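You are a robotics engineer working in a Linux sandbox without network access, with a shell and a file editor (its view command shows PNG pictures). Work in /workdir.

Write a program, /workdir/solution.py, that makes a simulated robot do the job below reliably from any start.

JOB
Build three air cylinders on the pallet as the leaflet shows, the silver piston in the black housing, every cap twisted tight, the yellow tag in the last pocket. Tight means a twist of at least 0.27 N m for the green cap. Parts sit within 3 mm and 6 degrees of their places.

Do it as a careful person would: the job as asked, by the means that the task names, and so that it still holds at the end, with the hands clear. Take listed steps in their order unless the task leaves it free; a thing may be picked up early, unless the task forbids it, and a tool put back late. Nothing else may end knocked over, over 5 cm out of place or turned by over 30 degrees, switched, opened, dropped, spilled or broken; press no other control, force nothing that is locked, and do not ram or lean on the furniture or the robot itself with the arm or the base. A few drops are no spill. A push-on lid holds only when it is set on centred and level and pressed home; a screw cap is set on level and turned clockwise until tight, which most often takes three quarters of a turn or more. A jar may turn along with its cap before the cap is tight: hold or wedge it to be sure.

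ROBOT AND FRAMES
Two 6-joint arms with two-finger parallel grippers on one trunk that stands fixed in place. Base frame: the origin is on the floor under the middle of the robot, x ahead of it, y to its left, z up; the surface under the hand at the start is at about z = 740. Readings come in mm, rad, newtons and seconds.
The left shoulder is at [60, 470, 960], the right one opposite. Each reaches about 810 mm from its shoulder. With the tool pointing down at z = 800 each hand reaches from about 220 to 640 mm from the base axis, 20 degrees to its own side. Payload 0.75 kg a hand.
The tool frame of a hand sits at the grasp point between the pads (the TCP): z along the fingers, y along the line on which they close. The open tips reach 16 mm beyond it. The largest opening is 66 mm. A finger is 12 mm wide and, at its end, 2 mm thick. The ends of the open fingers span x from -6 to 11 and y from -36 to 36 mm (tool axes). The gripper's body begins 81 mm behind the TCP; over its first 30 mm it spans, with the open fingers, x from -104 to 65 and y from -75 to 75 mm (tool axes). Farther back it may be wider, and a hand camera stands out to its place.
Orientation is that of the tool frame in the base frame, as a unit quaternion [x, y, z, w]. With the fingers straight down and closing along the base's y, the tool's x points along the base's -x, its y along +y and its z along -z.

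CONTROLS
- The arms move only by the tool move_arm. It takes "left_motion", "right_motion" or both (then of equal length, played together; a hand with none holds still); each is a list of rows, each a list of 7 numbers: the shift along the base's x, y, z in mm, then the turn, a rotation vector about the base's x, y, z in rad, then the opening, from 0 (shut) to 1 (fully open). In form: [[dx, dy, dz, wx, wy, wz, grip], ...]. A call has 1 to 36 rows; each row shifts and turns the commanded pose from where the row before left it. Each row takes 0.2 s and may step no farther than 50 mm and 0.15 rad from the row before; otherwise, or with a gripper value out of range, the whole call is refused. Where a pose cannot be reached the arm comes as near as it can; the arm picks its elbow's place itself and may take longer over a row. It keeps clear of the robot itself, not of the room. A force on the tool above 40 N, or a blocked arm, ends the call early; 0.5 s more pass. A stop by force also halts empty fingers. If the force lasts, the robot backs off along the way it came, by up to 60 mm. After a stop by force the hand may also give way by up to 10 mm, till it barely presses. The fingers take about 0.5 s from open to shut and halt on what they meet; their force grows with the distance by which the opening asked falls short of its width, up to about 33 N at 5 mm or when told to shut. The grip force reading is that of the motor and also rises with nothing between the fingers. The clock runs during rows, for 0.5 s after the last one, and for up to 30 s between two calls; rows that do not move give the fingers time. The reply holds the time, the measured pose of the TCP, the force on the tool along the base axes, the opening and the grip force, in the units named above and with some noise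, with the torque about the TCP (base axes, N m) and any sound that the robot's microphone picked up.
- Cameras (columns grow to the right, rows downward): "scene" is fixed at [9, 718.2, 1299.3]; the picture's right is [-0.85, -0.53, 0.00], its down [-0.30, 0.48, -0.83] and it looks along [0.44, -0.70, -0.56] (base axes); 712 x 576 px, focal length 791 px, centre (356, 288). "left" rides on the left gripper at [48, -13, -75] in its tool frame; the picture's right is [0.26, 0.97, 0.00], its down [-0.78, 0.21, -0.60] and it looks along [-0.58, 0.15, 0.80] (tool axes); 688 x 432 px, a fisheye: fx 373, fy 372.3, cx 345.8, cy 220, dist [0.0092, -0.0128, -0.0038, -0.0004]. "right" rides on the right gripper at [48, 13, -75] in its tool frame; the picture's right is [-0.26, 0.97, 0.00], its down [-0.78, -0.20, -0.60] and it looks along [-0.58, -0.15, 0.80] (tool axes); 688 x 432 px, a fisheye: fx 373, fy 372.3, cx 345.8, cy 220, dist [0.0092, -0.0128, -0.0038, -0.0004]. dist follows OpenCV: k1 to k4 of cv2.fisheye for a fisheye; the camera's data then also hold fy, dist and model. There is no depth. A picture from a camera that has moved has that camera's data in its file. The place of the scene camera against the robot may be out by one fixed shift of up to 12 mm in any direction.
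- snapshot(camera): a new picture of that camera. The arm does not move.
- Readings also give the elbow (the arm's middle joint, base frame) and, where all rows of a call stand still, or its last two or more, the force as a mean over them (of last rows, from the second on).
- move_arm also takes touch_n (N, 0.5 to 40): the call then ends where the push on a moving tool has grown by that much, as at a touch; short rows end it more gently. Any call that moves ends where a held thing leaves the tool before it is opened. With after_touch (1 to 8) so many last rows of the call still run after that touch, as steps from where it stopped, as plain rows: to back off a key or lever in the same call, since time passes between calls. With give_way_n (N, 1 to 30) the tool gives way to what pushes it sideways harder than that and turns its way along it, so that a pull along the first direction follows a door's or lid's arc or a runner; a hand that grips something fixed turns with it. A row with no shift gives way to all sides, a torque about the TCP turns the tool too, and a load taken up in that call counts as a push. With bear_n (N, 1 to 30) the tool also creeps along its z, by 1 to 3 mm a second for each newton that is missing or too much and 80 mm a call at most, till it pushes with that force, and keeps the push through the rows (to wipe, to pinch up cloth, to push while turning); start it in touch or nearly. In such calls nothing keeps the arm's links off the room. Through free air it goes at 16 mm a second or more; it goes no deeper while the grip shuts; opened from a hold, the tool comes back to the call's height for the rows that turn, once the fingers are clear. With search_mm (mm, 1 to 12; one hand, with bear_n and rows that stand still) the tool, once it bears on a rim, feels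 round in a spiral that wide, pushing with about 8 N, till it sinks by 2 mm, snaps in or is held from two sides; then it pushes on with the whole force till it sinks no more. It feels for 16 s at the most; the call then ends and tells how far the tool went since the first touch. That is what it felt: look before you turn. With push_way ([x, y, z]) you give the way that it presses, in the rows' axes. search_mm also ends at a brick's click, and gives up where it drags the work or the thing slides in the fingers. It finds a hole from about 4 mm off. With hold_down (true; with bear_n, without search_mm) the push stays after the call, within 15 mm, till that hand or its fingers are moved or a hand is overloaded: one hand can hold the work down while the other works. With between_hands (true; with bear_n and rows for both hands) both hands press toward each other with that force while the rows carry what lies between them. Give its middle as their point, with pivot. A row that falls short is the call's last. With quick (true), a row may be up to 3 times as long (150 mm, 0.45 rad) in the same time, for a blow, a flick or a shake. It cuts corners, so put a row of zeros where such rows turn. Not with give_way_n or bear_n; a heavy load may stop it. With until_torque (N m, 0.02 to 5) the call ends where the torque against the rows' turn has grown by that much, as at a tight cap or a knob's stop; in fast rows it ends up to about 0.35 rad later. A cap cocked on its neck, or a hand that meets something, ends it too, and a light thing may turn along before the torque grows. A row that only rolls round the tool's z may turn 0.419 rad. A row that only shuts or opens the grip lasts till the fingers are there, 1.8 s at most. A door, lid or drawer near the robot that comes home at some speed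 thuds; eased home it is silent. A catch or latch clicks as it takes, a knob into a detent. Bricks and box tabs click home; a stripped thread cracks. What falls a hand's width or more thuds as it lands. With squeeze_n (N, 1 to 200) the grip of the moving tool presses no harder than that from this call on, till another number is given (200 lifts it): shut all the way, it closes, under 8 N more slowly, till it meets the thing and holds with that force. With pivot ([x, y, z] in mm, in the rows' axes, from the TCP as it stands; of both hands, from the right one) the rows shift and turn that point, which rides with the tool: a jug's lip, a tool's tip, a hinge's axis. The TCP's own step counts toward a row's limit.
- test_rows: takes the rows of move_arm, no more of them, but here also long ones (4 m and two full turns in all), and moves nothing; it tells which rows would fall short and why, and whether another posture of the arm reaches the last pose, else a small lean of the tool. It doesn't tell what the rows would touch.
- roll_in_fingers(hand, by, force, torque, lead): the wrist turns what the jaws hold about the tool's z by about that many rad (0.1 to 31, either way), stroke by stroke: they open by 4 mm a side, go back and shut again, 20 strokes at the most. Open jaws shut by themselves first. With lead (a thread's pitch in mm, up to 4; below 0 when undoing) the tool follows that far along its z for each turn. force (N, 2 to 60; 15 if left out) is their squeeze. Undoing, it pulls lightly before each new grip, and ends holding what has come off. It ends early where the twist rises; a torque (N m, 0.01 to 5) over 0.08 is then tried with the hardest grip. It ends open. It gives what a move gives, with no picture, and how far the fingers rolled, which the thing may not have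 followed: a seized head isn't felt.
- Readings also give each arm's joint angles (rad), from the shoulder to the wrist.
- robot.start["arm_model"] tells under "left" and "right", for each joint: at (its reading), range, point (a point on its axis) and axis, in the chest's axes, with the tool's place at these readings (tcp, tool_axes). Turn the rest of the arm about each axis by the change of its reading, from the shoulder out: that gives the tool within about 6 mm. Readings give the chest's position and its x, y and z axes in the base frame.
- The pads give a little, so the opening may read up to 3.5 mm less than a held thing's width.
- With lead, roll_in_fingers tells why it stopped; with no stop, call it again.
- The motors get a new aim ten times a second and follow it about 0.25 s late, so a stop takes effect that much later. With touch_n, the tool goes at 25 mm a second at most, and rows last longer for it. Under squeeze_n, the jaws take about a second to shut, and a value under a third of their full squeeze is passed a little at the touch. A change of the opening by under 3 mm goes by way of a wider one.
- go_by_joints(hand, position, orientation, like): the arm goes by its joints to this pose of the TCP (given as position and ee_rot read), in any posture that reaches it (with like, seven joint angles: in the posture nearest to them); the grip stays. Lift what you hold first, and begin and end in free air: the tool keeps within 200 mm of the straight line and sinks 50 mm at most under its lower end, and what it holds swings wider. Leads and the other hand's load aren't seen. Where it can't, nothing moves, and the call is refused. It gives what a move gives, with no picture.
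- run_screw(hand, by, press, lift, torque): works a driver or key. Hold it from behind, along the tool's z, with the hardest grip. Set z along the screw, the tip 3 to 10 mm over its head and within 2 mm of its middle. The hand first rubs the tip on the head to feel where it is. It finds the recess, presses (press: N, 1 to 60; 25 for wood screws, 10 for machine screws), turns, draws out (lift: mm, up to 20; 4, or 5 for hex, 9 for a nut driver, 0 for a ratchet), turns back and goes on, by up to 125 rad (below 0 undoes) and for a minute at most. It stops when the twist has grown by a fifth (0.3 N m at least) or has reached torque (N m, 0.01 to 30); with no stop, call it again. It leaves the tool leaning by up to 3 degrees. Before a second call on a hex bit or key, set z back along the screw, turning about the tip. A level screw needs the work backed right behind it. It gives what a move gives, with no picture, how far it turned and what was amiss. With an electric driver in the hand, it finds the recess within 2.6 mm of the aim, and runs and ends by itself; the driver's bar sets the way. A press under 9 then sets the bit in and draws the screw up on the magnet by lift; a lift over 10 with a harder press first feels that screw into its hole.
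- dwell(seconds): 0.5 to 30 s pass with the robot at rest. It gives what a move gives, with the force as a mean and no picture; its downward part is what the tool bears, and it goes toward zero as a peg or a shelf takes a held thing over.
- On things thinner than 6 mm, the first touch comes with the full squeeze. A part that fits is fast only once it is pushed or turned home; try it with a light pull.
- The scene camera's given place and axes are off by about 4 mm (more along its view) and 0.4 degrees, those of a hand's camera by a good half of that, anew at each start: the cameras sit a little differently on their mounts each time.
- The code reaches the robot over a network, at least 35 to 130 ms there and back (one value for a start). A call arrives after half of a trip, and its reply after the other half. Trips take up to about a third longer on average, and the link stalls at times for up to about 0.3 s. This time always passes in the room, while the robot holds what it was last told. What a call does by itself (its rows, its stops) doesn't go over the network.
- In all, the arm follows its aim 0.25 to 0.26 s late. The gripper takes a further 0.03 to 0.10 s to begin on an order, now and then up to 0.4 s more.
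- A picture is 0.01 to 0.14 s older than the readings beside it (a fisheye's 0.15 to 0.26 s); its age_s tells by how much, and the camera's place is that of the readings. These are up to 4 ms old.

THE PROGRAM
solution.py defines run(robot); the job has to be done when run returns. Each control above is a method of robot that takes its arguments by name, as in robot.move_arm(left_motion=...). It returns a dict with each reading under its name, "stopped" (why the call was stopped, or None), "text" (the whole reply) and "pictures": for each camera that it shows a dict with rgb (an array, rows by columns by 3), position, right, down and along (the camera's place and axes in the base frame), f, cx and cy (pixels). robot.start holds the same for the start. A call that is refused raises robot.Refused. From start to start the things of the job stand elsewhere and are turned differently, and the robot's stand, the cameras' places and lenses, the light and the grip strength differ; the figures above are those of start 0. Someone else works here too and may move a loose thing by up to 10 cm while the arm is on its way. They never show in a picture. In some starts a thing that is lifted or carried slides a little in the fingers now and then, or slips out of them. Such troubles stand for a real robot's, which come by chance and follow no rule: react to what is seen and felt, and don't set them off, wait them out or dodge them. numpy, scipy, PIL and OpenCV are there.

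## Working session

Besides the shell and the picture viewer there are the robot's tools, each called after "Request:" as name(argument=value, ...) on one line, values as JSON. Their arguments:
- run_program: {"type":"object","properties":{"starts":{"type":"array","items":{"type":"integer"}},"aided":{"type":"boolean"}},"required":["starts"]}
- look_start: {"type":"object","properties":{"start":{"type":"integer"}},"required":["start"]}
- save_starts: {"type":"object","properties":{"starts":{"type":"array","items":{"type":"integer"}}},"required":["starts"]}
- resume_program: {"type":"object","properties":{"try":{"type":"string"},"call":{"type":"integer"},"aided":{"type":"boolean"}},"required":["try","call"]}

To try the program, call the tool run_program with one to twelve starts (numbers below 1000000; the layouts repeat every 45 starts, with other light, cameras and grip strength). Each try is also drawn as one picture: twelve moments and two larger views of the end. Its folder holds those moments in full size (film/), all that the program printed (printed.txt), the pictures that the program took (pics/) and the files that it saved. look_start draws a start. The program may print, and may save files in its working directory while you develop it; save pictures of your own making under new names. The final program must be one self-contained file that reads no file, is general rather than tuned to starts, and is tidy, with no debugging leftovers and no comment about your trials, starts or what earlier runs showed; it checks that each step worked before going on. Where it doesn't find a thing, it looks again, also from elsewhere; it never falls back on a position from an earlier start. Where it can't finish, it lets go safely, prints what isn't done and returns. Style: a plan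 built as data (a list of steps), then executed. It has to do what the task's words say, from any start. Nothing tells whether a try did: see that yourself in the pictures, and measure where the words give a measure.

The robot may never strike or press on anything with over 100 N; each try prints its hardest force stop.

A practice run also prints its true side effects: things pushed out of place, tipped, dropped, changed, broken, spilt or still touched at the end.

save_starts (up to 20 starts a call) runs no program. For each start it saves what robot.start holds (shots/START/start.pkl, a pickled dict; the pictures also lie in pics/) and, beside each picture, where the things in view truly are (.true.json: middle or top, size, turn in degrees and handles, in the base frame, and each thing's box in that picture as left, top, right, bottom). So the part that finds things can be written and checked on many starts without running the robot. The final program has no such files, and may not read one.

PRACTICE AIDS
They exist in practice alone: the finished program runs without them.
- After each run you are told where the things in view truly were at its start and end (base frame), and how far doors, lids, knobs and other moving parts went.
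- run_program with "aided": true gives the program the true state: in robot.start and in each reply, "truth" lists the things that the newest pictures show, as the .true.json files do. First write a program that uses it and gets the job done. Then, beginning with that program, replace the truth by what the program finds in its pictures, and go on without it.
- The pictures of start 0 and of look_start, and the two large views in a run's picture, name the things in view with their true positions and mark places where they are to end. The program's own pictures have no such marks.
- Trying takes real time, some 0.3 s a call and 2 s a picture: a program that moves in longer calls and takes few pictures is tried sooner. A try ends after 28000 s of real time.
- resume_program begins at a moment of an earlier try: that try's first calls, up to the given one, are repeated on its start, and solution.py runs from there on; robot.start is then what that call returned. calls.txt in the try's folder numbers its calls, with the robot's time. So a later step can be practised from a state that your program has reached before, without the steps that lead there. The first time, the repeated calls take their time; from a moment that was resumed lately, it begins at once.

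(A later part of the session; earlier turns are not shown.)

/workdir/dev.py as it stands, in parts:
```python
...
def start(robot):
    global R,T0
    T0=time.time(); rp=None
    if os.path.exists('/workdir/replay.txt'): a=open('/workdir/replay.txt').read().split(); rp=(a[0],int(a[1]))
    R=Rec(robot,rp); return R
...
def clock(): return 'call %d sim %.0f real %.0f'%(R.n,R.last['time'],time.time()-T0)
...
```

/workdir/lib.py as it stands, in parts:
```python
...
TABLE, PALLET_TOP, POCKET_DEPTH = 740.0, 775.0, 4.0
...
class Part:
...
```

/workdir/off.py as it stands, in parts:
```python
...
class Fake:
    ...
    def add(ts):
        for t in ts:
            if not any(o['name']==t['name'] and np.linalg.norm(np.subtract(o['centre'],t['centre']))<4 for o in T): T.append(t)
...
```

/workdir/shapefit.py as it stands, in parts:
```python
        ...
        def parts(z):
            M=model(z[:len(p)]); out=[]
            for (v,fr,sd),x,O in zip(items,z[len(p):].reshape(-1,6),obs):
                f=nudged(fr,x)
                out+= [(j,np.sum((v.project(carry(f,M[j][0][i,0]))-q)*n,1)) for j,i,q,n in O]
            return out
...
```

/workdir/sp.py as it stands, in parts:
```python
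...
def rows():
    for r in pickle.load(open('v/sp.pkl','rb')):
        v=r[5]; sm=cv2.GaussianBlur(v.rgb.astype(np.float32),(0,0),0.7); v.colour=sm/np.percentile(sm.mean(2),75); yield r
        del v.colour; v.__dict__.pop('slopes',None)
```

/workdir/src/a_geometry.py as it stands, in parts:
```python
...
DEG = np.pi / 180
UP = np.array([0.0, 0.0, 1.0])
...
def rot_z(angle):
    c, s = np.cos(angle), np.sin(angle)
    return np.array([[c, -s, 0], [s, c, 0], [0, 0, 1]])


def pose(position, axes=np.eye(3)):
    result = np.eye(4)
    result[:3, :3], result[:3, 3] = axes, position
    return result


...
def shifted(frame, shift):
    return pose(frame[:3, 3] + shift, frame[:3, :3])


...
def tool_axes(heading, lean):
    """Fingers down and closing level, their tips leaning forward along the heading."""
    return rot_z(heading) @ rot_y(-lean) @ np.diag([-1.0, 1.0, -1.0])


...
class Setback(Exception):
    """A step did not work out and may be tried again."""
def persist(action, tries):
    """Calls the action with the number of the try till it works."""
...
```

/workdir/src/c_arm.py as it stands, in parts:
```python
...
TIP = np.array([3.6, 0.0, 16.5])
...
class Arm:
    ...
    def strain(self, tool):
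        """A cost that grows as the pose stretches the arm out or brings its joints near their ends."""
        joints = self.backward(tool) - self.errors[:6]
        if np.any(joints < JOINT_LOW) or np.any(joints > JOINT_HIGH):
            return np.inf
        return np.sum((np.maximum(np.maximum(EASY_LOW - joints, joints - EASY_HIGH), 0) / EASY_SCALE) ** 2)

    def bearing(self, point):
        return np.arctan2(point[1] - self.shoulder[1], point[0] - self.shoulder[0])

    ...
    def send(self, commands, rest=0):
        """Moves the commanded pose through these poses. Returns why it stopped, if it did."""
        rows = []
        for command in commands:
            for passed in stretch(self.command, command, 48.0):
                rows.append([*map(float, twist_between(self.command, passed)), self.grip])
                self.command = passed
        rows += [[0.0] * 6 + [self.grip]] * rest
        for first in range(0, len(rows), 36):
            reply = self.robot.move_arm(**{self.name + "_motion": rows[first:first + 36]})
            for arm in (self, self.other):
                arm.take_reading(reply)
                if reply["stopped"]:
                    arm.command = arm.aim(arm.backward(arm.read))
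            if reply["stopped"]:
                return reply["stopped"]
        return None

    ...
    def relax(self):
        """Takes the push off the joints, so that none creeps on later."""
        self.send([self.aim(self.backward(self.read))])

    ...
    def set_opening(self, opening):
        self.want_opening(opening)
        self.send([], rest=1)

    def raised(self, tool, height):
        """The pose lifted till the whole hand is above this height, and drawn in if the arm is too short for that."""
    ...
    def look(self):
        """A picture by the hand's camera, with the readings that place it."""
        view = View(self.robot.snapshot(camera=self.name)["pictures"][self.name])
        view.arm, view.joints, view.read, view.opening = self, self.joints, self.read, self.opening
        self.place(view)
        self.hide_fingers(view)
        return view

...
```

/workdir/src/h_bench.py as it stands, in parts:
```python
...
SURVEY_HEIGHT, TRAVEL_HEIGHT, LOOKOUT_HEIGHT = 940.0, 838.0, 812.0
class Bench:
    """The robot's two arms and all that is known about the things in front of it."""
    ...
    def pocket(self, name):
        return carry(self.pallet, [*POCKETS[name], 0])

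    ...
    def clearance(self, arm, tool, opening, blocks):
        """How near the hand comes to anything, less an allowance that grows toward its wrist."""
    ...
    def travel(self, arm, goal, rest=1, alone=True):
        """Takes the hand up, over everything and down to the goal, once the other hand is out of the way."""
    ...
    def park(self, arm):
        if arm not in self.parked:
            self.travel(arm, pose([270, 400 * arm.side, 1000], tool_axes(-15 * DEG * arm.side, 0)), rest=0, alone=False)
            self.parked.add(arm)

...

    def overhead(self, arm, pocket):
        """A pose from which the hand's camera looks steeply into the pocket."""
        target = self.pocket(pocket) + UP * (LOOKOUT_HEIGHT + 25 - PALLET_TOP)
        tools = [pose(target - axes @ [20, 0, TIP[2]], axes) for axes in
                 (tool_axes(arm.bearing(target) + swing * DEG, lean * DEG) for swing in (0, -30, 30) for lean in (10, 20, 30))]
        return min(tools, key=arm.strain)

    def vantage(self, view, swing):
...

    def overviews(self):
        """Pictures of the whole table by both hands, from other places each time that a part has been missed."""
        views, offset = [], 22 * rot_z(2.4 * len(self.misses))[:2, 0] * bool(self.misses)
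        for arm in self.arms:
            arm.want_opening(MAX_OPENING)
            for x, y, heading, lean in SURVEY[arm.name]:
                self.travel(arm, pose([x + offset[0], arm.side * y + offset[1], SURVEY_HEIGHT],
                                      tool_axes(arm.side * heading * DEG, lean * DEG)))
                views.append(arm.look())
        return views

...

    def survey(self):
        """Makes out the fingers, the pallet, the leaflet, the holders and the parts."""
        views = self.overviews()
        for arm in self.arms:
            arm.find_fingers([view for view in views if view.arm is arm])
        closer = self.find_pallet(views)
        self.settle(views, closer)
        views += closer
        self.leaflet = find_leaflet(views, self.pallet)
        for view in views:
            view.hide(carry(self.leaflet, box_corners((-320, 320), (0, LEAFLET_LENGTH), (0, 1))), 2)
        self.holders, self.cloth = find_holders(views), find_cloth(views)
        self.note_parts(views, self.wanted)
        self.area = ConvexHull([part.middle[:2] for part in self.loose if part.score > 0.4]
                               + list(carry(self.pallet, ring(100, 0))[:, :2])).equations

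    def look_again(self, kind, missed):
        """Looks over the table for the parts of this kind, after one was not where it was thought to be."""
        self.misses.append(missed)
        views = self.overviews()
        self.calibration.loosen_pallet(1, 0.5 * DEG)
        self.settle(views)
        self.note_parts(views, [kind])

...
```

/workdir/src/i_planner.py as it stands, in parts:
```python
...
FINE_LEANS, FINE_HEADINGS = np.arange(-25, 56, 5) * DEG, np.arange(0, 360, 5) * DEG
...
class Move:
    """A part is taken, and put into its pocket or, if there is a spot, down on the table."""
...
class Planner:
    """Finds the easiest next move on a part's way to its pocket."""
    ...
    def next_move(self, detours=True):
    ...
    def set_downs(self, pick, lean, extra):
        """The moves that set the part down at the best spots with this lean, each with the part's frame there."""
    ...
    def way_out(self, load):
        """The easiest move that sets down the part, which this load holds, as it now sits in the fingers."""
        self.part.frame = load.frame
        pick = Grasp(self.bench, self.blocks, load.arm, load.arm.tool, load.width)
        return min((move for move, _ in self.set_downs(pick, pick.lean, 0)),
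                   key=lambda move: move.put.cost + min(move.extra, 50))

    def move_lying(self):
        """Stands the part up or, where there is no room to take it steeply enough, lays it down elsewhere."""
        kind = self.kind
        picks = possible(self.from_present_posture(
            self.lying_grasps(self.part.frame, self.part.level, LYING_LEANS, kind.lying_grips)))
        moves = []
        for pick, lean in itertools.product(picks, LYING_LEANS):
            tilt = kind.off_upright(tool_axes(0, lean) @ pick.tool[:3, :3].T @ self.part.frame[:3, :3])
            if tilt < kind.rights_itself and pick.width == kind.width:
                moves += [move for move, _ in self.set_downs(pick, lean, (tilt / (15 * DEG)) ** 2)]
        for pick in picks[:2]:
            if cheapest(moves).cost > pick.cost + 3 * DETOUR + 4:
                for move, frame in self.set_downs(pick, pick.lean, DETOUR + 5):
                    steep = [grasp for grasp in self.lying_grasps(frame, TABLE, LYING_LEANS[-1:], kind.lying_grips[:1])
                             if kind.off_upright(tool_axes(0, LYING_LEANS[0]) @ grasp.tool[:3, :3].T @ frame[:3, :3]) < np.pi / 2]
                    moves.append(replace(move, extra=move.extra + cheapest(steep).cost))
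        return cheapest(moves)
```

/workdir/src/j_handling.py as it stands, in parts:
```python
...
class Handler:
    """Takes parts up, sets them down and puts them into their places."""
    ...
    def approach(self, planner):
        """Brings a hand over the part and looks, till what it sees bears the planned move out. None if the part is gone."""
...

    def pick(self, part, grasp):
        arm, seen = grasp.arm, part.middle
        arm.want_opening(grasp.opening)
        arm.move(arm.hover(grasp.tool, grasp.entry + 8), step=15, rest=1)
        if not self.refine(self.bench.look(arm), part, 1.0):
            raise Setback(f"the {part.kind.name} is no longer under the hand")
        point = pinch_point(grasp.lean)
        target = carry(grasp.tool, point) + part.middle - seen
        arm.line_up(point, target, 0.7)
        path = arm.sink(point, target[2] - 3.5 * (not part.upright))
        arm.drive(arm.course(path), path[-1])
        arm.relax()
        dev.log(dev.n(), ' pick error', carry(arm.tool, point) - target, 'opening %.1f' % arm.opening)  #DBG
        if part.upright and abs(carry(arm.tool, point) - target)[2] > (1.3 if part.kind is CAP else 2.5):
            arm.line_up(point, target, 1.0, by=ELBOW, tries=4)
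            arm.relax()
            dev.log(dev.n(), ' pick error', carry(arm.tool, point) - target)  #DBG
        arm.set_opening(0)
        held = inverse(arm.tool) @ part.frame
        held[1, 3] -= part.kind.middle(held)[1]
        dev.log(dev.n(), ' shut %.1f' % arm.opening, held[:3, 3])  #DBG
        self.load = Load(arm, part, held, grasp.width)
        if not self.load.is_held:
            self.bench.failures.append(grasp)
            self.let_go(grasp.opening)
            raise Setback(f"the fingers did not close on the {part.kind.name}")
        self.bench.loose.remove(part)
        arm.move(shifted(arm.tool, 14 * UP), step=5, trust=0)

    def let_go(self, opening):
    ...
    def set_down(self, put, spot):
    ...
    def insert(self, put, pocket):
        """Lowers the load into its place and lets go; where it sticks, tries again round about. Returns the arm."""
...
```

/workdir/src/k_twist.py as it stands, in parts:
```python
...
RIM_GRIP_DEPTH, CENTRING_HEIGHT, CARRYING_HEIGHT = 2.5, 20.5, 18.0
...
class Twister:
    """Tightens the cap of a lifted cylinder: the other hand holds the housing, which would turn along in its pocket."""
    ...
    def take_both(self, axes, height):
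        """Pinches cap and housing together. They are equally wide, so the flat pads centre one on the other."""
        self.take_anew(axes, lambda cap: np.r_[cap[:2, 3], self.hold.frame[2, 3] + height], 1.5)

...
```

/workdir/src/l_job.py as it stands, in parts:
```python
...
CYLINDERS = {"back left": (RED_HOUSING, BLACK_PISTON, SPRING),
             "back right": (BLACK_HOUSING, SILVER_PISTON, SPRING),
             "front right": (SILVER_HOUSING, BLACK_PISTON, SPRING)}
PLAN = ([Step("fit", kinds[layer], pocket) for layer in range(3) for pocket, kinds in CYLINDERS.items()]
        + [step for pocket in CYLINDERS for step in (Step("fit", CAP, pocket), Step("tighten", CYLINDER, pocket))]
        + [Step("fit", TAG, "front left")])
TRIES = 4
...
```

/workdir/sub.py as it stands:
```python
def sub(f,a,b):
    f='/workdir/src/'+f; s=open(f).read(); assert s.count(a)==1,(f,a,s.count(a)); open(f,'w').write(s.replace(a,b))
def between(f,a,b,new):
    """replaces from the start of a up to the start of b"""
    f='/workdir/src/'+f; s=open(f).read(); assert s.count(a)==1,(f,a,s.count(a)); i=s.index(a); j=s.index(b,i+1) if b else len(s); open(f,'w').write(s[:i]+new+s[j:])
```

```bash
cd /workdir; cat src/k_twist.py src/l_job.py; cat dev.py; cat lg.sh; cat sub.py
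```

```text
# ---------------------------------------------------------------------------- tightening a cap

MEETING = np.array([340.0, 50.0, 900.0])  # where one hand holds a cylinder's foot for the other, y to its own side
SIDE_HEADING, SIDE_GRIP, SIDE_GRIP_HEIGHT = 97 * DEG, np.array([TIP[0], 0.0, 11.0]), 6.0
RIM_GRIP_DEPTH, CENTRING_HEIGHT, CARRYING_HEIGHT = 2.5, 20.5, 18.0
TWIST_STEP, TWIST_STEPS = 4 * DEG, 34
# Torques in N m: what the wrist takes to turn a free cap at the most, and how much more tells of the cap's stop.
FREE_TORQUE, STOP_TORQUE, SLIP_TORQUE = 0.18, 0.42, 0.29


class Twister:
    """Tightens the cap of a lifted cylinder: the other hand holds the housing, which would turn along in its pocket."""

    def __init__(self, handler, housing):
        self.handler, self.bench, self.load, self.housing = handler, handler.bench, handler.load, housing
        self.arm, self.helper = self.load.arm, self.load.arm.other
        self.proud = np.clip(self.load.part.frame[2, 3] - self.load.part.level, 0, PROUD)
        self.hold = self.carrying = None
        self.free_run, self.stops = 0.0, 0

    def present(self):
        """Holds the cylinder out in the middle, with the fingers closing crosswise to the helper's."""
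        foot = MEETING * [1, self.arm.side, 1]
        axes = tool_axes(self.arm.side * (SIDE_HEADING - np.pi / 2), heading_and_lean(self.arm.tool)[1])
        self.carrying = self.load.upright_at(foot, pose(foot, axes))
        self.bench.travel(self.arm, self.carrying)
        self.load.see(self.bench.look(self.arm))

    def hold_housing(self, attempt):
        helper, axes = self.helper, tool_axes(self.arm.side * SIDE_HEADING, np.pi / 2)
        frame = shifted(self.load.frame, -self.proud * UP)

        def tool(back):
            return pose(carry(frame, UP * SIDE_GRIP_HEIGHT) - axes @ (SIDE_GRIP + [0, 0, back]), axes)

        self.load.feel()
        helper.set_opening(62)
        if not attempt:
            self.bench.travel(helper, tool(80), rest=0, alone=False)
        for back, doubt, reaches in ((50 + 15 * attempt, 5, (28, 22, 15, 10, 6, 4, 3)), (25, 1.5, (8, 5, 3, 2.5))):
            helper.move(tool(back), step=10, rest=1)
            view = self.bench.look(helper)
            dev.keep('side', view, kind=self.housing.name, frame=frame)  #DBG
            fit = refit(view, self.housing, frame, doubt, doubt, 0.015, reaches)
            dev.log(dev.n(), ' side', fit.matched, fit.shown, twist_between(frame, fit.frame) * [1, 1, 1, 57, 57, 57])  #DBG
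            if fit.share < 0.4:
                raise Setback(f"the {helper.name} hand does not make out the housing")
            frame = fit.frame
        helper.move(tool(0), step=7)
        target = carry(tool(0), SIDE_GRIP)
        helper.line_up(SIDE_GRIP, target, 1.2, by=ELBOW, tries=4)
        helper.relax()
        dev.log(dev.n(), ' side error', carry(helper.tool, SIDE_GRIP) - target, 'proud %.1f' % self.proud)  #DBG
        helper.set_opening(0)
        hold = Load(helper, self.load.part, inverse(helper.tool) @ shifted(self.load.frame, -self.proud * UP),
                    self.load.width)
        hold.feel()
        self.hold = self.handler.load = hold

    def see_cap(self):
        """The frame of a cylinder whose cap is where the hand sees the cap."""
        view = self.bench.look(self.arm)
        dev.keep('cap', view, kind='cylinder', frame=self.hold.frame)  #DBG
        score, fit = locate(view, CYLINDER, self.hold.frame, 8, 1.5, 0.04, (0, PROUD))
        dev.log(dev.n(), ' cylinder %.2f' % score, fit.matched, fit.shown, twist_between(self.hold.frame, fit.frame) * [1, 1, 1, 57, 57, 57], dev.theta(fit.frame[:3, 3]))  #DBG
        if fit.share < 0.5:
            raise Setback("the cap is not to be seen")
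        return fit.frame

    def take_anew(self, axes, target_at, tolerance):
        """Lets go of the cylinder that the helper holds, and pinches it by these axes at a point that goes by its cap."""
        arm, point = self.arm, pinch_point(heading_and_lean(axes)[1])
        arm.relax()
        arm.set_opening(52)
        self.hold.feel()
        above = carry(self.hold.frame, UP * (CYLINDER_HEIGHT + PROUD + 7))
        arm.move(shifted(arm.tool, UP * max(above[2] - lowest_tip(arm.tool), 0)), step=5)
        arm.move(pose(above + 2 * UP - axes @ point, axes), rest=1)
        cap = self.see_cap()
        arm.move(pose(target_at(cap) - axes @ point, axes), step=4)
        for _ in range(4):
            arm.line_up(point, target_at(cap), 0.7 * tolerance, by=ELBOW, tries=5)
            arm.relax()
            cap = self.see_cap()
            dev.log(dev.n(), ' regrip error', carry(arm.tool, point) - target_at(cap))  #DBG
            if (abs(carry(arm.tool, point) - target_at(cap)) < [1.5 * tolerance, 1.5 * tolerance, tolerance]).all():
                break
        arm.set_opening(0)
        self.load.held = inverse(arm.tool) @ cap
        self.load.held[1, 3] -= carry(inverse(arm.tool), target_at(cap))[1]
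        dev.log(dev.n(), ' shut %.1f' % arm.opening)  #DBG
        self.load.feel()

    def along_axis(self, heading):
        return turn(np.cross(UP, self.hold.frame[:3, 2])) @ tool_axes(heading, 0)

    def take_both(self, axes, height):
        """Pinches cap and housing together. They are equally wide, so the flat pads centre one on the other."""
        self.take_anew(axes, lambda cap: np.r_[cap[:2, 3], self.hold.frame[2, 3] + height], 1.5)

    def twist(self, press):
        """Presses on the cap and turns it clockwise. Returns whether it has come to a stop."""
        arm, torques = self.arm, []
        arm.move(shifted(arm.tool, -press * UP), step=2, trust=0)
        for _ in range(TWIST_STEPS):
            arm.send([arm.command @ pose(TIP, rot_z(TWIST_STEP)) @ pose(-TIP)])
            torques.append(-arm.moment @ arm.read[:3, 2])
            self.free_run += TWIST_STEP * (torques[-1] < FREE_TORQUE)
            rise = np.array(torques) - min(np.median(torques[:5]), FREE_TORQUE)
            if rise[-1] > STOP_TORQUE or (len(rise) > 7 and rise[-7:].min() > SLIP_TORQUE):
                break
        else:
            dev.log(dev.n(), ' TWIST no stop', *['%.0f' % (100 * t) for t in torques])  #DBG
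            return False
        dev.log(dev.n(), ' TWIST', *['%.0f' % (100 * t) for t in torques], dev.sound())  #DBG
        return True

    def turn_home(self, attempt):
        """Centres the cap, so that it drops into its seat, and twists it to its stop."""
        side = self.arm.side
        if attempt and not self.stops:
            self.take_both(self.along_axis(side * (SIDE_HEADING - np.pi / 2)), CENTRING_HEIGHT)
        if not self.stops:
            self.take_both(self.along_axis(side * (SIDE_HEADING - np.pi)), CENTRING_HEIGHT)
        depth = RIM_GRIP_DEPTH - 0.4 * self.stops
        self.take_anew(self.along_axis(self.arm.bearing(self.hold.frame[:3, 3]) + 60 * DEG),
                       lambda cap: carry(cap, UP * (CYLINDER_HEIGHT - depth)), 0.8)
        if not self.twist(press=3 + attempt):
            raise Setback("the cap turns but does not take")
        self.stops += 1
        if self.free_run < 28 * DEG and self.stops < 3:
            raise Setback("the fingers may be turning against the housing")

    def hand_back(self):
        if self.hold:
            persist(lambda attempt: self.take_both(self.carrying[:3, :3], CARRYING_HEIGHT), 4)
            self.handler.load = self.load
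        self.helper.relax()
        self.helper.set_opening(62)
        self.helper.move(self.helper.tool @ pose([0, 0, -80]), step=10)
        self.bench.park(self.helper)

    def tighten(self):
        self.present()
        try:
            persist(self.hold_housing, 3)
            persist(self.turn_home, 5)
        finally:
            self.hand_back()


# ---------------------------------------------------------------------------- the job

@dataclass(frozen=True)
class Step:
    action: str
    kind: Kind
    pocket: str

    def __str__(self):
        return f"{self.action} the {self.kind.name} ({self.pocket} pocket)"


CYLINDERS = {"back left": (RED_HOUSING, BLACK_PISTON, SPRING),
             "back right": (BLACK_HOUSING, SILVER_PISTON, SPRING),
             "front right": (SILVER_HOUSING, BLACK_PISTON, SPRING)}
PLAN = ([Step("fit", kinds[layer], pocket) for layer in range(3) for pocket, kinds in CYLINDERS.items()]
        + [step for pocket in CYLINDERS for step in (Step("fit", CAP, pocket), Step("tighten", CYLINDER, pocket))]
        + [Step("fit", TAG, "front left")])
TRIES = 4


class Builder:
    """Carries out the steps of the plan and checks each."""

    def __init__(self, robot):
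        self.bench = Bench(robot, [step.kind for step in PLAN if step.action == "fit"])
        self.handler = Handler(self.bench)

    def choose(self, kind, pocket):
        """The planner for that loose part of this kind which is the easiest to fit."""
        planners = [Planner(self.bench, part, pocket) for part in self.bench.loose if part.kind is kind]
        return min(planners, key=lambda planner: planner.next_move(detours=False).cost, default=None)

    def fit(self, kind, pocket, on_the_way=None):
        bench, handler = self.bench, self.handler
        planner = self.choose(kind, pocket)
        for _ in range(6):
            move = planner and handler.approach(planner)
            if move is None:
                bench.look_again(kind, planner and planner.part)
                planner = self.choose(kind, pocket)
                continue
            handler.pick(planner.part, move.pick)
            if move.spot is not None:
                handler.set_down(move.put, move.spot)
                planner = Planner(bench, planner.part, pocket)
                continue
            if on_the_way:
                on_the_way()
            self.check(handler.insert(move.put, pocket), kind, pocket)
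            bench.wanted.remove(kind)
            bench.filled[pocket].append(kind)
            return
        raise Setback(f"the {kind.name} does not come within reach")

    def tighten(self, kind, pocket):
        """Lifts the cylinder out, tightens its cap between both hands and puts it back."""
        bench = self.bench
        if bench.filled[pocket]:
            bench.filled[pocket] = []
            bench.wanted.append(kind)
            bench.loose.append(Part(kind, pose(bench.pocket(pocket) + kind.seat * UP), PALLET_TOP + kind.seat))
        self.fit(kind, pocket, lambda: Twister(self.handler, CYLINDERS[pocket][0]).tighten())

    def check(self, arm, kind, pocket):
        """Looks whether the part that has just been let go sits in its place; if need be, from straight above too."""
        bench = self.bench
        if bench.sits(bench.look(arm), kind, pocket):
            return
        bench.travel(arm, bench.overhead(arm, pocket))
        if not bench.sits(bench.look(arm), kind, pocket):
            bench.loose.append(Part(kind, pose(bench.pocket(pocket) + kind.mouth * UP), PALLET_TOP + kind.mouth))
            raise Setback(f"the {kind.name} does not sit in its place")

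    def recover(self, pocket):
        """Sets down what is still held, or looks where it has fallen."""
        bench, load = self.bench, self.handler.load
        if load and load.is_held:
            move = Planner(bench, load.part, pocket).way_out(load)
            self.handler.set_down(move.put, move.spot)
        elif load:
            self.handler.load = None
            bench.travel(load.arm, load.arm.raised(load.arm.tool, TRAVEL_HEIGHT))
            bench.look_again(load.part.kind, None)

    def carry_out(self, step):
        """Tries the step till it has worked, a few times at the most. Returns whether it has."""
        dev.log('=====', step, dev.clock())  #DBG
        for attempt in range(TRIES + 1):
            try:
                self.recover(step.pocket)
                if attempt < TRIES:
                    getattr(self, step.action)(step.kind, step.pocket)
                    return True
            except Setback as reason:
                print(f"{step}: {reason}")
                dev.log(dev.n(), 'SETBACK', reason)  #DBG
        return False


def run(robot):
    robot = dev.start(robot)  #DBG
    builder = Builder(robot)
    builder.bench.survey()
    left = list(PLAN)
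    while left and builder.carry_out(left[0]):
        left.pop(0)
    for arm in builder.bench.arms:
        builder.bench.park(arm)
    for step in left:
        print("not done:", step)
    dev.log('GAVE UP' if left else 'done', dev.clock())  #DBG
"""development harness: records calls, can fast-forward through a recorded try"""
import pickle, glob, os, sys, time, numpy as np, cv2
np.set_printoptions(precision=2,suppress=True,linewidth=200)
_log=None
def log(*a):
    global _log
    if _log is None: _log=open('log.txt','w')
    print(*a,file=_log,flush=True)
def pack(r):
    r=dict(r); r.pop('text',None) if not r.get('stopped') else None
    if r.get('pictures'): r['pictures']={k:{**p,'rgb':cv2.imencode('.png',np.asarray(p['rgb']))[1]} for k,p in r['pictures'].items()}
    return r
def unpack(r):
    r=dict(r); r.setdefault('text','')
    if r.get('pictures'): r['pictures']={k:{**p,'rgb':cv2.imdecode(p['rgb'],1)} for k,p in r['pictures'].items()}
    return r
def records(run):
    out=[]; f=open(f'/workdir/runs/{run}/rec.pkl','rb')
    while True:
        try: out.append(pickle.load(f))
        except Exception: return out
class End(BaseException): pass
class Rec:
    class Refused(Exception): pass
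    def __init__(s,robot,replay=None,save=True):
        s.spent={}; s.robot=robot; s.n=0; s.f=open('rec.pkl','wb') if save else None; s.old=[]
        if robot is not None: s.Refused=robot.Refused
        if replay: s.old=records(replay[0])[:replay[1]+1]; s.start=unpack(s.old[0][2])
        else: s.start=robot.start
        s.last=s.start; s.truth=s.start.get('truth'); s.put('start',{},s.start)
    def put(s,n,k,r):
        if s.f: pickle.dump((n,k,pack(r)),s.f); s.f.flush()
    def __getattr__(s,name):
        def call(**k):
            s.n+=1
            if s.n<len(s.old):
                if s.old[s.n][0]!=name: log('REPLAY MISMATCH',s.n,name,s.old[s.n][0]); raise End()
                r=unpack(s.old[s.n][2]); k=s.old[s.n][1]
            elif s.robot is None: raise End()
            else:
                t0=time.time(); r=getattr(s.robot,name)(**k); s.spent[name]=s.spent.get(name,0)+time.time()-t0
            s.put(name,k,r); s.truth=r.get('truth',s.truth)
            if 'time' in r: s.last=r
            return r
        return call
def ticket(tag):
    """a different small number for each try that runs with this tag"""
    os.makedirs('/workdir/tickets',exist_ok=True)
    for i in range(1000):
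        try: os.close(os.open(f'/workdir/tickets/{tag}_{i}',os.O_CREAT|os.O_EXCL)); return i
        except FileExistsError: pass
STEPS,LAG=24,0.075
R=None; T0=time.time()
def start(robot):
    global R,T0
    T0=time.time(); rp=None
    if os.path.exists('/workdir/replay.txt'): a=open('/workdir/replay.txt').read().split(); rp=(a[0],int(a[1]))
    R=Rec(robot,rp); return R
def n(): return R.n
def clock(): return 'call %d sim %.0f real %.0f'%(R.n,R.last['time'],time.time()-T0)
def sound():
    t=R.last.get('text',''); return [l for l in t.split('\n') if 'sound' in l.lower() or 'heard' in l.lower()] or ''
def near(p,r=25):
    return ' | '.join('%s %s y%s t%s'%(t['name'],[int(x) for x in t['centre']],t.get('yaw'),t.get('tilt')) for t in (R.truth or []) if np.linalg.norm(np.subtract(t['centre'],p))<r and 'holder' not in t['name'])
PEEK=True
def peek(arm):
    if PEEK: R.snapshot(camera=arm.name)
def keep(tag,view,**k):
    """saves a view with its context for offline work"""
    import copy
    v=copy.copy(view); d={a:getattr(v,a) for a in('camera','focal','centre','dist')}; d['rgb']=cv2.imencode('.png',v.rgb)[1]; d['free']=np.packbits(v.free)
    d['tool']=v.camera@np.linalg.inv(v.arm.mount); d['arm']=v.arm.name
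    with open('kept.pkl','ab') as f: pickle.dump((tag,R.n,d,k,R.truth),f)

VAR=None
def variant(name):
    global VAR
    if VAR is None:
        import json; tag,table=json.load(open('/workdir/variants.json')); VAR=table[ticket(tag)%len(table)]; log('VARIANT',VAR)
    return VAR.get(name,0)
def theta(p):
    T=[t for t in (R.truth or []) if np.linalg.norm(np.subtract(t['centre'],p))<45]; h=[t for t in T if 'housing' in t['name']]; c=[t for t in T if 'green' in t['name']]
    if not(h and c): return 'unseen'
    h,c=h[0],c[0]; return 'THETA %.0f dz %.0f tilt %s %s housing yaw %s'%((h['yaw']+60-c['yaw']+30)%120-30,c['centre'][2]-h['centre'][2],h['tilt'],c['tilt'],h['yaw'])
#!/bin/bash
# lg.sh run pattern [lines]: the log from the first line that matches
awk -v p="$2" '$0~p{f=1} f' runs/$1/log.txt | sed -e 's/array(//g; s/np.float64//g; s/  */ /g; s/\[ /[/g; s/ \]/]/g; s/bronze //g' | cut -c1-${W:-170} | head -${3:-1000}
def sub(f,a,b):
    f='/workdir/src/'+f; s=open(f).read(); assert s.count(a)==1,(f,a,s.count(a)); open(f,'w').write(s.replace(a,b))
def between(f,a,b,new):
    """replaces from the start of a up to the start of b"""
    f='/workdir/src/'+f; s=open(f).read(); assert s.count(a)==1,(f,a,s.count(a)); i=s.index(a); j=s.index(b,i+1) if b else len(s); open(f,'w').write(s[:i]+new+s[j:])
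```

```bash
cd /workdir; cat > e.py <<'EOF'
from sub import *
sub('c_arm.py','''            reply = self.robot.move_arm(**{self.name + "_motion": rows[first:first + 36]})
''','''            try:
                reply = self.robot.move_arm(**{self.name + "_motion": rows[first:first + 36]})
            except self.robot.Refused as reason:
                raise Abandoned(f"a move of the {self.name} arm was refused: {reason}")
''') if 0 else None
sub('k_twist.py','''        if self.hold:
            persist(lambda attempt: self.take_both(self.carrying[:3, :3], CARRYING_HEIGHT), 4)
            self.handler.load = self.load
        self.helper.relax()
        self.helper.set_opening(62)
        self.helper.move(self.helper.tool @ pose([0, 0, -80]), step=10)
        self.bench.park(self.helper)
''','''        """Takes the cylinder back from the helper. The hand that is then empty withdraws."""
        try:
            if self.hold:
                persist(lambda attempt: self.take_both(self.carrying[:3, :3], CARRYING_HEIGHT), 4)
                self.handler.load = self.load
        finally:
            empty = self.handler.load.arm.other
            empty.relax()
            empty.set_opening(62)
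            empty.move(empty.tool @ pose([0, 0, -80]), step=10)
            self.bench.park(empty)
''')
between('i_planner.py','''        return min((move for move, _ in self.set_downs(pick, pick.lean, 0)),''','''    def move_lying''','''        leans = [pick.lean] + [lean for lean in FINE_LEANS if abs(lean - pick.lean) < self.kind.rights_itself]
        moves = [move for lean in leans for move, _ in self.set_downs(pick, lean, (lean - pick.lean) ** 2 * 20)]
        return min(moves, key=lambda move: move.put.cost + min(move.extra, 50), default=Move())

''')
sub('j_handling.py','''    def pick(self, part, grasp):
        arm, seen = grasp.arm, part.middle
''','''    def pick(self, part, grasp):
        """Takes the part and lifts it a little. Returns whether the fingers have found it."""
        arm, seen = grasp.arm, part.middle
''')
sub('j_handling.py','''            raise Setback(f"the {part.kind.name} is no longer under the hand")
''','''            self.bench.failures.append(grasp)
            raise Setback(f"the {part.kind.name} is no longer under the hand")
''')
sub('j_handling.py','''            raise Setback(f"the fingers did not close on the {part.kind.name}")
        self.bench.loose.remove(part)
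        arm.move(shifted(arm.tool, 14 * UP), step=5, trust=0)
''','''            return False
        self.bench.loose.remove(part)
        arm.move(shifted(arm.tool, 14 * UP), step=5, trust=0)
        return True
''')
sub('h_bench.py','''    def overhead(self, arm, pocket):
        """A pose from which the hand's camera looks steeply into the pocket."""
        target = self.pocket(pocket) + UP * (LOOKOUT_HEIGHT + 25 - PALLET_TOP)
        tools = [pose(target - axes @ [20, 0, TIP[2]], axes) for axes in
                 (tool_axes(arm.bearing(target) + swing * DEG, lean * DEG) for swing in (0, -30, 30) for lean in (10, 20, 30))]
        return min(tools, key=arm.strain)
''','''    def overheads(self, pocket):
        """Hands with poses from which their cameras look steeply into the pocket, the easiest first."""
        target, options = self.pocket(pocket) + UP * (LOOKOUT_HEIGHT + 25 - PALLET_TOP), []
        for arm, swing in itertools.product(self.arms, (0, -40, 40)):
            tools = [pose(target - axes @ [20, 0, TIP[2]], axes)
                     for axes in (tool_axes(arm.bearing(target) + swing * DEG, lean * DEG) for lean in (10, 20, 30))]
            options.append((arm, min(tools, key=arm.strain)))
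        blocks = self.blocks()
        return sorted(options, key=lambda option: option[0].strain(option[1]) + 30 * (self.clearance(*option, 66, blocks) < 3))
''')
between('l_job.py','TRIES = 4',None,'''TRIES = 5


class Builder:
    """Carries out the steps of the plan and checks each."""

    def __init__(self, robot):
        self.bench = Bench(robot, [step.kind for step in PLAN if step.action == "fit"])
        self.handler = Handler(self.bench)
        self.tight = set()

    def choose(self, kind, pocket):
        """The planner for that loose part of this kind which is the easiest to fit, or is already over the pocket."""
        planners = [Planner(self.bench, part, pocket) for part in self.bench.loose if part.kind is kind]
        return min(planners, key=lambda planner: (planner.part.level <= PALLET_TOP, planner.next_move(detours=False).cost),
                   default=None)

    def fetch(self, kind, pocket):
        """Takes a part of this kind into a hand that can put it into the pocket. Returns the grasp for that."""
        planner = self.choose(kind, pocket)
        for _ in range(8):
            move = planner and self.handler.approach(planner)
            if not (move and self.handler.pick(planner.part, move.pick)):
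                print(f"looking again for a {kind.name}")
                self.bench.look_again(kind, planner and planner.part)
                planner = self.choose(kind, pocket)
            elif move.spot is not None:
                self.handler.set_down(move.put, move.spot)
                planner = Planner(self.bench, planner.part, pocket)
            else:
                return move.put
        raise Setback(f"the {kind.name} does not come within reach")

    def put_in(self, kind, pocket, put):
        """Puts the held part into its place and looks whether it sits there; if need be, from straight above too."""
        bench = self.bench
        sits = bench.sits(bench.look(self.handler.insert(put, pocket)), kind, pocket)
        for arm, tool in [] if sits else bench.overheads(pocket)[:3]:
            if not sits:
                bench.travel(arm, tool)
                sits = bench.sits(bench.look(arm), kind, pocket)
        if not sits:
            bench.loose.append(Part(kind, pose(bench.pocket(pocket) + kind.mouth * UP), PALLET_TOP + kind.mouth))
            raise Setback(f"the {kind.name} does not sit in its place")
        bench.wanted.remove(kind)
        bench.filled[pocket].append(kind)

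    def fit(self, kind, pocket):
        self.put_in(kind, pocket, self.fetch(kind, pocket))

    def tighten(self, kind, pocket):
        """Lifts the cylinder out, tightens its cap between both hands and puts it back."""
        bench = self.bench
        if bench.filled[pocket]:
            bench.filled[pocket] = []
            bench.wanted.append(kind)
            bench.loose.append(Part(kind, pose(bench.pocket(pocket) + kind.seat * UP), PALLET_TOP + kind.seat))
        put = self.fetch(kind, pocket)
        if pocket not in self.tight:
            Twister(self.handler, CYLINDERS[pocket][0]).tighten()
            self.tight.add(pocket)
        self.put_in(kind, pocket, put)

    def recover(self, pocket):
        """Sets down what is still held, or looks where it has fallen."""
        bench, load = self.bench, self.handler.load
        if load and load.is_held:
            move = Planner(bench, load.part, pocket).way_out(load)
            if move.put is None:
                raise Setback(f"there is no room to set the {load.part.kind.name} down")
            self.handler.set_down(move.put, move.spot)
        elif load:
            self.handler.load = None
            bench.travel(load.arm, load.arm.raised(load.arm.tool, TRAVEL_HEIGHT))
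            bench.look_again(load.part.kind, None)

    def carry_out(self, step):
        """Tries the step till it has worked, a few times at the most. Returns whether it has."""
        dev.log('=====', step, dev.clock())  #DBG
        for attempt in range(TRIES + 1):
            try:
                self.recover(step.pocket)
                if attempt < TRIES:
                    getattr(self, step.action)(step.kind, step.pocket)
                    return True
            except Setback as reason:
                print(f"{step}: {reason}")
                dev.log(dev.n(), 'SETBACK', reason)  #DBG
        return False


def run(robot):
    robot = dev.start(robot)  #DBG
    builder, left = Builder(robot), list(PLAN)
    try:
        persist(builder.bench.survey, 3)
        while left and builder.carry_out(left[0]):
            left.pop(0)
        for arm in builder.bench.arms:
            builder.bench.park(arm)
    except (Setback, robot.Refused) as reason:
        print(reason)
    for step in left:
        print("not done:", step)
    dev.log('GAVE UP' if left else 'done', dev.clock())  #DBG
''')
sub('h_bench.py','''    def overviews(self):
        """Pictures of the whole table by both hands, from other places each time that a part has been missed."""
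        views, offset = [], 22 * rot_z(2.4 * len(self.misses))[:2, 0] * bool(self.misses)
''','''    def overviews(self, count):
        """Pictures of the whole table by both hands, from slightly other places for each count."""
        views, offset = [], 22 * rot_z(2.4 * count)[:2, 0] * bool(count)
''')
sub('h_bench.py','''    def survey(self):
        """Makes out the fingers, the pallet, the leaflet, the holders and the parts."""
        views = self.overviews()
''','''    def survey(self, attempt):
        """Makes out the fingers, the pallet, the leaflet, the holders and the parts."""
        views = self.overviews(attempt)
''')
sub('h_bench.py','''        views = self.overviews()
        self.calibration.loosen''','''        views = self.overviews(len(self.misses))
        self.calibration.loosen''')
EOF
python e.py && ./build.sh && python -c "import lib" && cat t5.py && cat off.py && grep -n "survey\|overviews" ds.py t3.py t4.py t6.py t7.py
```

```text
from off import *
from truth import truth,start
import time,sys
dev.log=lambda *a:0
def hl(t): return '%d/%d'%tuple(np.round(np.array(heading_and_lean(t))/DEG))
def true_bench(s):
    T=truth(s); b=Bench(Fake(start(s)),ALL); p=[t for t in T if 'pallet' in t['name']][0]
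    b.calibration.set_pallet(pose(p['centre'],rot_z(p['yaw']*DEG)),1,.01)
    for t in T:
        c=np.array(t['centre'])
        if 'holder' in t['name']: b.holders.append(Block(c[:2],HOLDER_TOP,half=np.array(t['size'][:2])/2+1,yaw=t['yaw']*DEG))
        if t['name'] in KINDS:
            k=KINDS[t['name']]; lev=761 if k is CAP else 754 if c[2]>757 else 740
            ax=rot_z((t['yaw']+20*(k is CAP))*DEG) if t['tilt']<45 else rot_z(t['yaw']*DEG)@rot_y(k.lying_tilt)
            b.loose.append(Part(k,k.resting(ax,c,lev),lev))
    f='v/bench_028_start%d.pkl'%s
    if os.path.exists(f): b.leaflet,b.holders,b.cloth=pickle.load(open(f,'rb'))
    else:
        x=max([p['centre'][0]+165]+[q.middle[0]+q.kind.radius+25 for q in b.loose]+[h.centre[0]+max(h.half)*abs(np.sin(h.yaw))+10 for h in b.holders])
        b.leaflet=pose([x,p['centre'][1],TABLE],rot_y(LEAFLET_LEAN-np.pi/2)@rot_z(-np.pi/2))
    b.area = ConvexHull([part.middle[:2] for part in b.loose]+ list(carry(b.pallet, ring(100, 0))[:, :2])).equations
    b.ledges={p:(1,0.3) for p in POCKETS}
    return b
if __name__=='__main__':
  for s in eval(sys.argv[1]):
    b=true_bench(s); t0=time.time(); out=[]; n=0
    for step in PLAN:
        kind,pocket=step.kind,step.pocket
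        if step.action!='fit':
            inside,b.filled[pocket]=b.filled[pocket],[]
            m=Planner(b,Part(CYLINDER,pose(b.pocket(pocket)-4*UP),771),pocket).next_move(); b.filled[pocket]=inside
            if m.cost>6: out.append('cyl %.0f'%m.cost)
            continue
        pl=min((Planner(b,p,pocket) for p in b.loose if p.kind is kind),key=lambda p:p.next_move(False).cost); p=pl.part
        for leg in range(4):
            m=pl.next_move()
            if m.cost==np.inf: out.append('%s%s NONE %s'%(kind.name,'' if p.upright else '(L)',p.middle.round())); break
            n+=m.spot is not None
            if m.pick.cost+m.put.cost>10: out.append('%s%s %.0f+%.0f %s %s>%s%s'%(kind.name,'' if p.upright else '(L)',m.pick.cost,m.put.cost,m.pick.arm.name[0],hl(m.pick.tool),hl(m.put.tool),'' if m.spot is None else '*'))
            if m.spot is None: break
            fr=m.put.tool@inverse(m.pick.tool)@p.frame
            p.frame=kind.resting(rot_z(yaw_of(fr)),m.spot,TABLE) if kind.off_upright(fr)<45*DEG else fr; p.level=TABLE; pl=Planner(b,p,pocket)
        b.loose.remove(p); b.filled[pocket].append(kind)
    print(s,'%.0fs relays %d'%(time.time()-t0,n),'; '.join(out),flush=True)
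"""offline helpers: views of a recorded run"""
from lib import *; import dev; from mont import *
np.set_printoptions(precision=2,suppress=True,linewidth=200)
class Fake:
    def __init__(s,start): s.start=start
    def snapshot(s,camera): return s.next
def load(run,upto=10**6):
    R=dev.records(run)[:upto]; rb=Fake(dev.unpack(R[0][2])); L,Rt=Arm(rb,'left'),Arm(rb,'right'); L.other,Rt.other=Rt,L; A={'left':L,'right':Rt}; views=[]; T=[]
    def add(ts):
        for t in ts:
            if not any(o['name']==t['name'] and np.linalg.norm(np.subtract(o['centre'],t['centre']))<4 for o in T): T.append(t)
    add(rb.start.get('truth',[]))
    for n,(name,k,r) in enumerate(R):
        if 'left_position' in r: L.take_reading(r); Rt.take_reading(r)
        if name=='snapshot':
            add(r.get('truth',[]))
            if k['camera']!='scene': rb.next=dev.unpack(r); v=A[k['camera']].look(); v.n=n; v.truth=r.get('truth'); views.append(v)
    return L,Rt,views,T
import os,pickle,glob
def calibrated(run,log=False):
    L,R,V,T=load(run,200); n=10 if run>'028' else 8; cal=Calibration([L,R])
    for a in(L,R): a.find_fingers([v for v in V[:n] if v.arm is a])
    for v in V[n:]: v.arm.place(v); v.arm.hide_fingers(v)
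    f='v/cal_%s.pkl'%run
    if os.path.exists(f) and not log:
        cams,cal.state=pickle.load(open(f,'rb'))
        for v,c in zip(V,cams): v.camera=c
        return cal,V,T
    cal.set_pallet(spot_pallet(V[:n],18)[1],15,5*DEG); rims=pallet_outline(POCKETS)[:160]; out=[]
    for v in (V[n:n+4] if n==10 else V[:n]):
        cal.follow(v); s,st=spot_pallet([v],4,cal.pallet); fit=cal.learn(v,rims,start=st) if s>1.5 else None; out.append(fit and fit.matched)
    for v in V: v.arm.place(v)
    a,b=print_on_label(V[:n+4],cal.pallet),print_on_label(V[:n+4],cal.pallet@pose([0,0,0],rot_z(np.pi)))
    if b>a: cal.state[2]+=np.pi
    for v in V[:n]: cal.follow(v); fit=cal.learn(v,pallet_outline(POCKETS)); out.append(fit and fit.matched)
    for k in cal.slots.values(): cal.state[k[12:]]=0
    for arm in(L,R): arm.errors=cal.errors(arm,cal.state)
    for v in V: v.arm.place(v)
    p=[t for t in T if 'pallet' in t['name']][0]
    if log: print(run,'%.2f %.2f'%(a,b),cal.state[:2]-p['centre'][:2],'%.1f'%wrap(cal.state[2]/DEG-p['yaw'],360),out)
    pickle.dump(([v.camera for v in V],cal.state),open(f,'wb'))
    return cal,V,T
RUNS=[r[5:] for r in sorted(glob.glob('runs/028*'))]
def target_of(v):
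    tip=carry(v.camera@inverse(v.arm.mount),TIP)
    c=[t for t in v.truth if t['name'].split()[-1] in('piston','spring','housing','tag','cap')]
    return min(c,key=lambda t:norm(tip[:2]-t['centre'][:2]))
KINDS={k.name:k for k in(RED_HOUSING,BLACK_HOUSING,SILVER_HOUSING,BLACK_PISTON,SILVER_PISTON,CAP)}; KINDS['bronze spring']=SPRING; KINDS['yellow data tag']=TAG
def closeups():
    for run in RUNS:
        cal,V,T=calibrated(run)
        for v in V[14:]:
            t=target_of(v); c=np.array(t['centre'],float)
            if v.shows(v.project(c),25): yield run,v,t,c,KINDS[t['name']],(761 if 'cap' in t['name'] else 754 if c[2]>758 else 740)
def draw(v,kind,frame,r=45,k=4):
    c=v.project(kind.middle(frame)).astype(int); im=crop(v.rgb[...,::-1].copy(),*c,r,k)
    for p in projected_outline(v,kind.outline(carry(inverse(frame),v.eye)),frame)[1]:
        cv2.circle(im,tuple(np.int32(((p-c+r+0.5)*k-0.5)*16)),12,(0,255,0),-1,cv2.LINE_AA,4)
    return im
ALL=[RED_HOUSING,BLACK_HOUSING,SILVER_HOUSING,BLACK_PISTON,BLACK_PISTON,SILVER_PISTON,SPRING,SPRING,SPRING,CAP,CAP,CAP,TAG]
def bench_of(run):
    f='v/bench_%s.pkl'%run
    cal,V,T=calibrated(run); b=Bench(cal.arms[0].robot,ALL); b.calibration=cal; b.arms=cal.arms; views=V[:14]
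    if os.path.exists(f): b.leaflet,b.holders,b.cloth=pickle.load(open(f,'rb'))
    else: b.leaflet=find_leaflet(views,b.pallet)
    for v in views: v.hide(carry(b.leaflet,box_corners((-320,320),(0,297),(0,1))),2)
    if not os.path.exists(f): b.holders,b.cloth=find_holders(views),find_cloth(views); pickle.dump((b.leaflet,b.holders,b.cloth),open(f,'wb'))
    return b,V,T
ds.py:1:"""dataset of surveys with truth"""
ds.py:4:def surveys():
t3.py:4:runs=[r for r in surveys() if r[:3] in('028','035') or r>'036'][int(sys.argv[1])::2]
```

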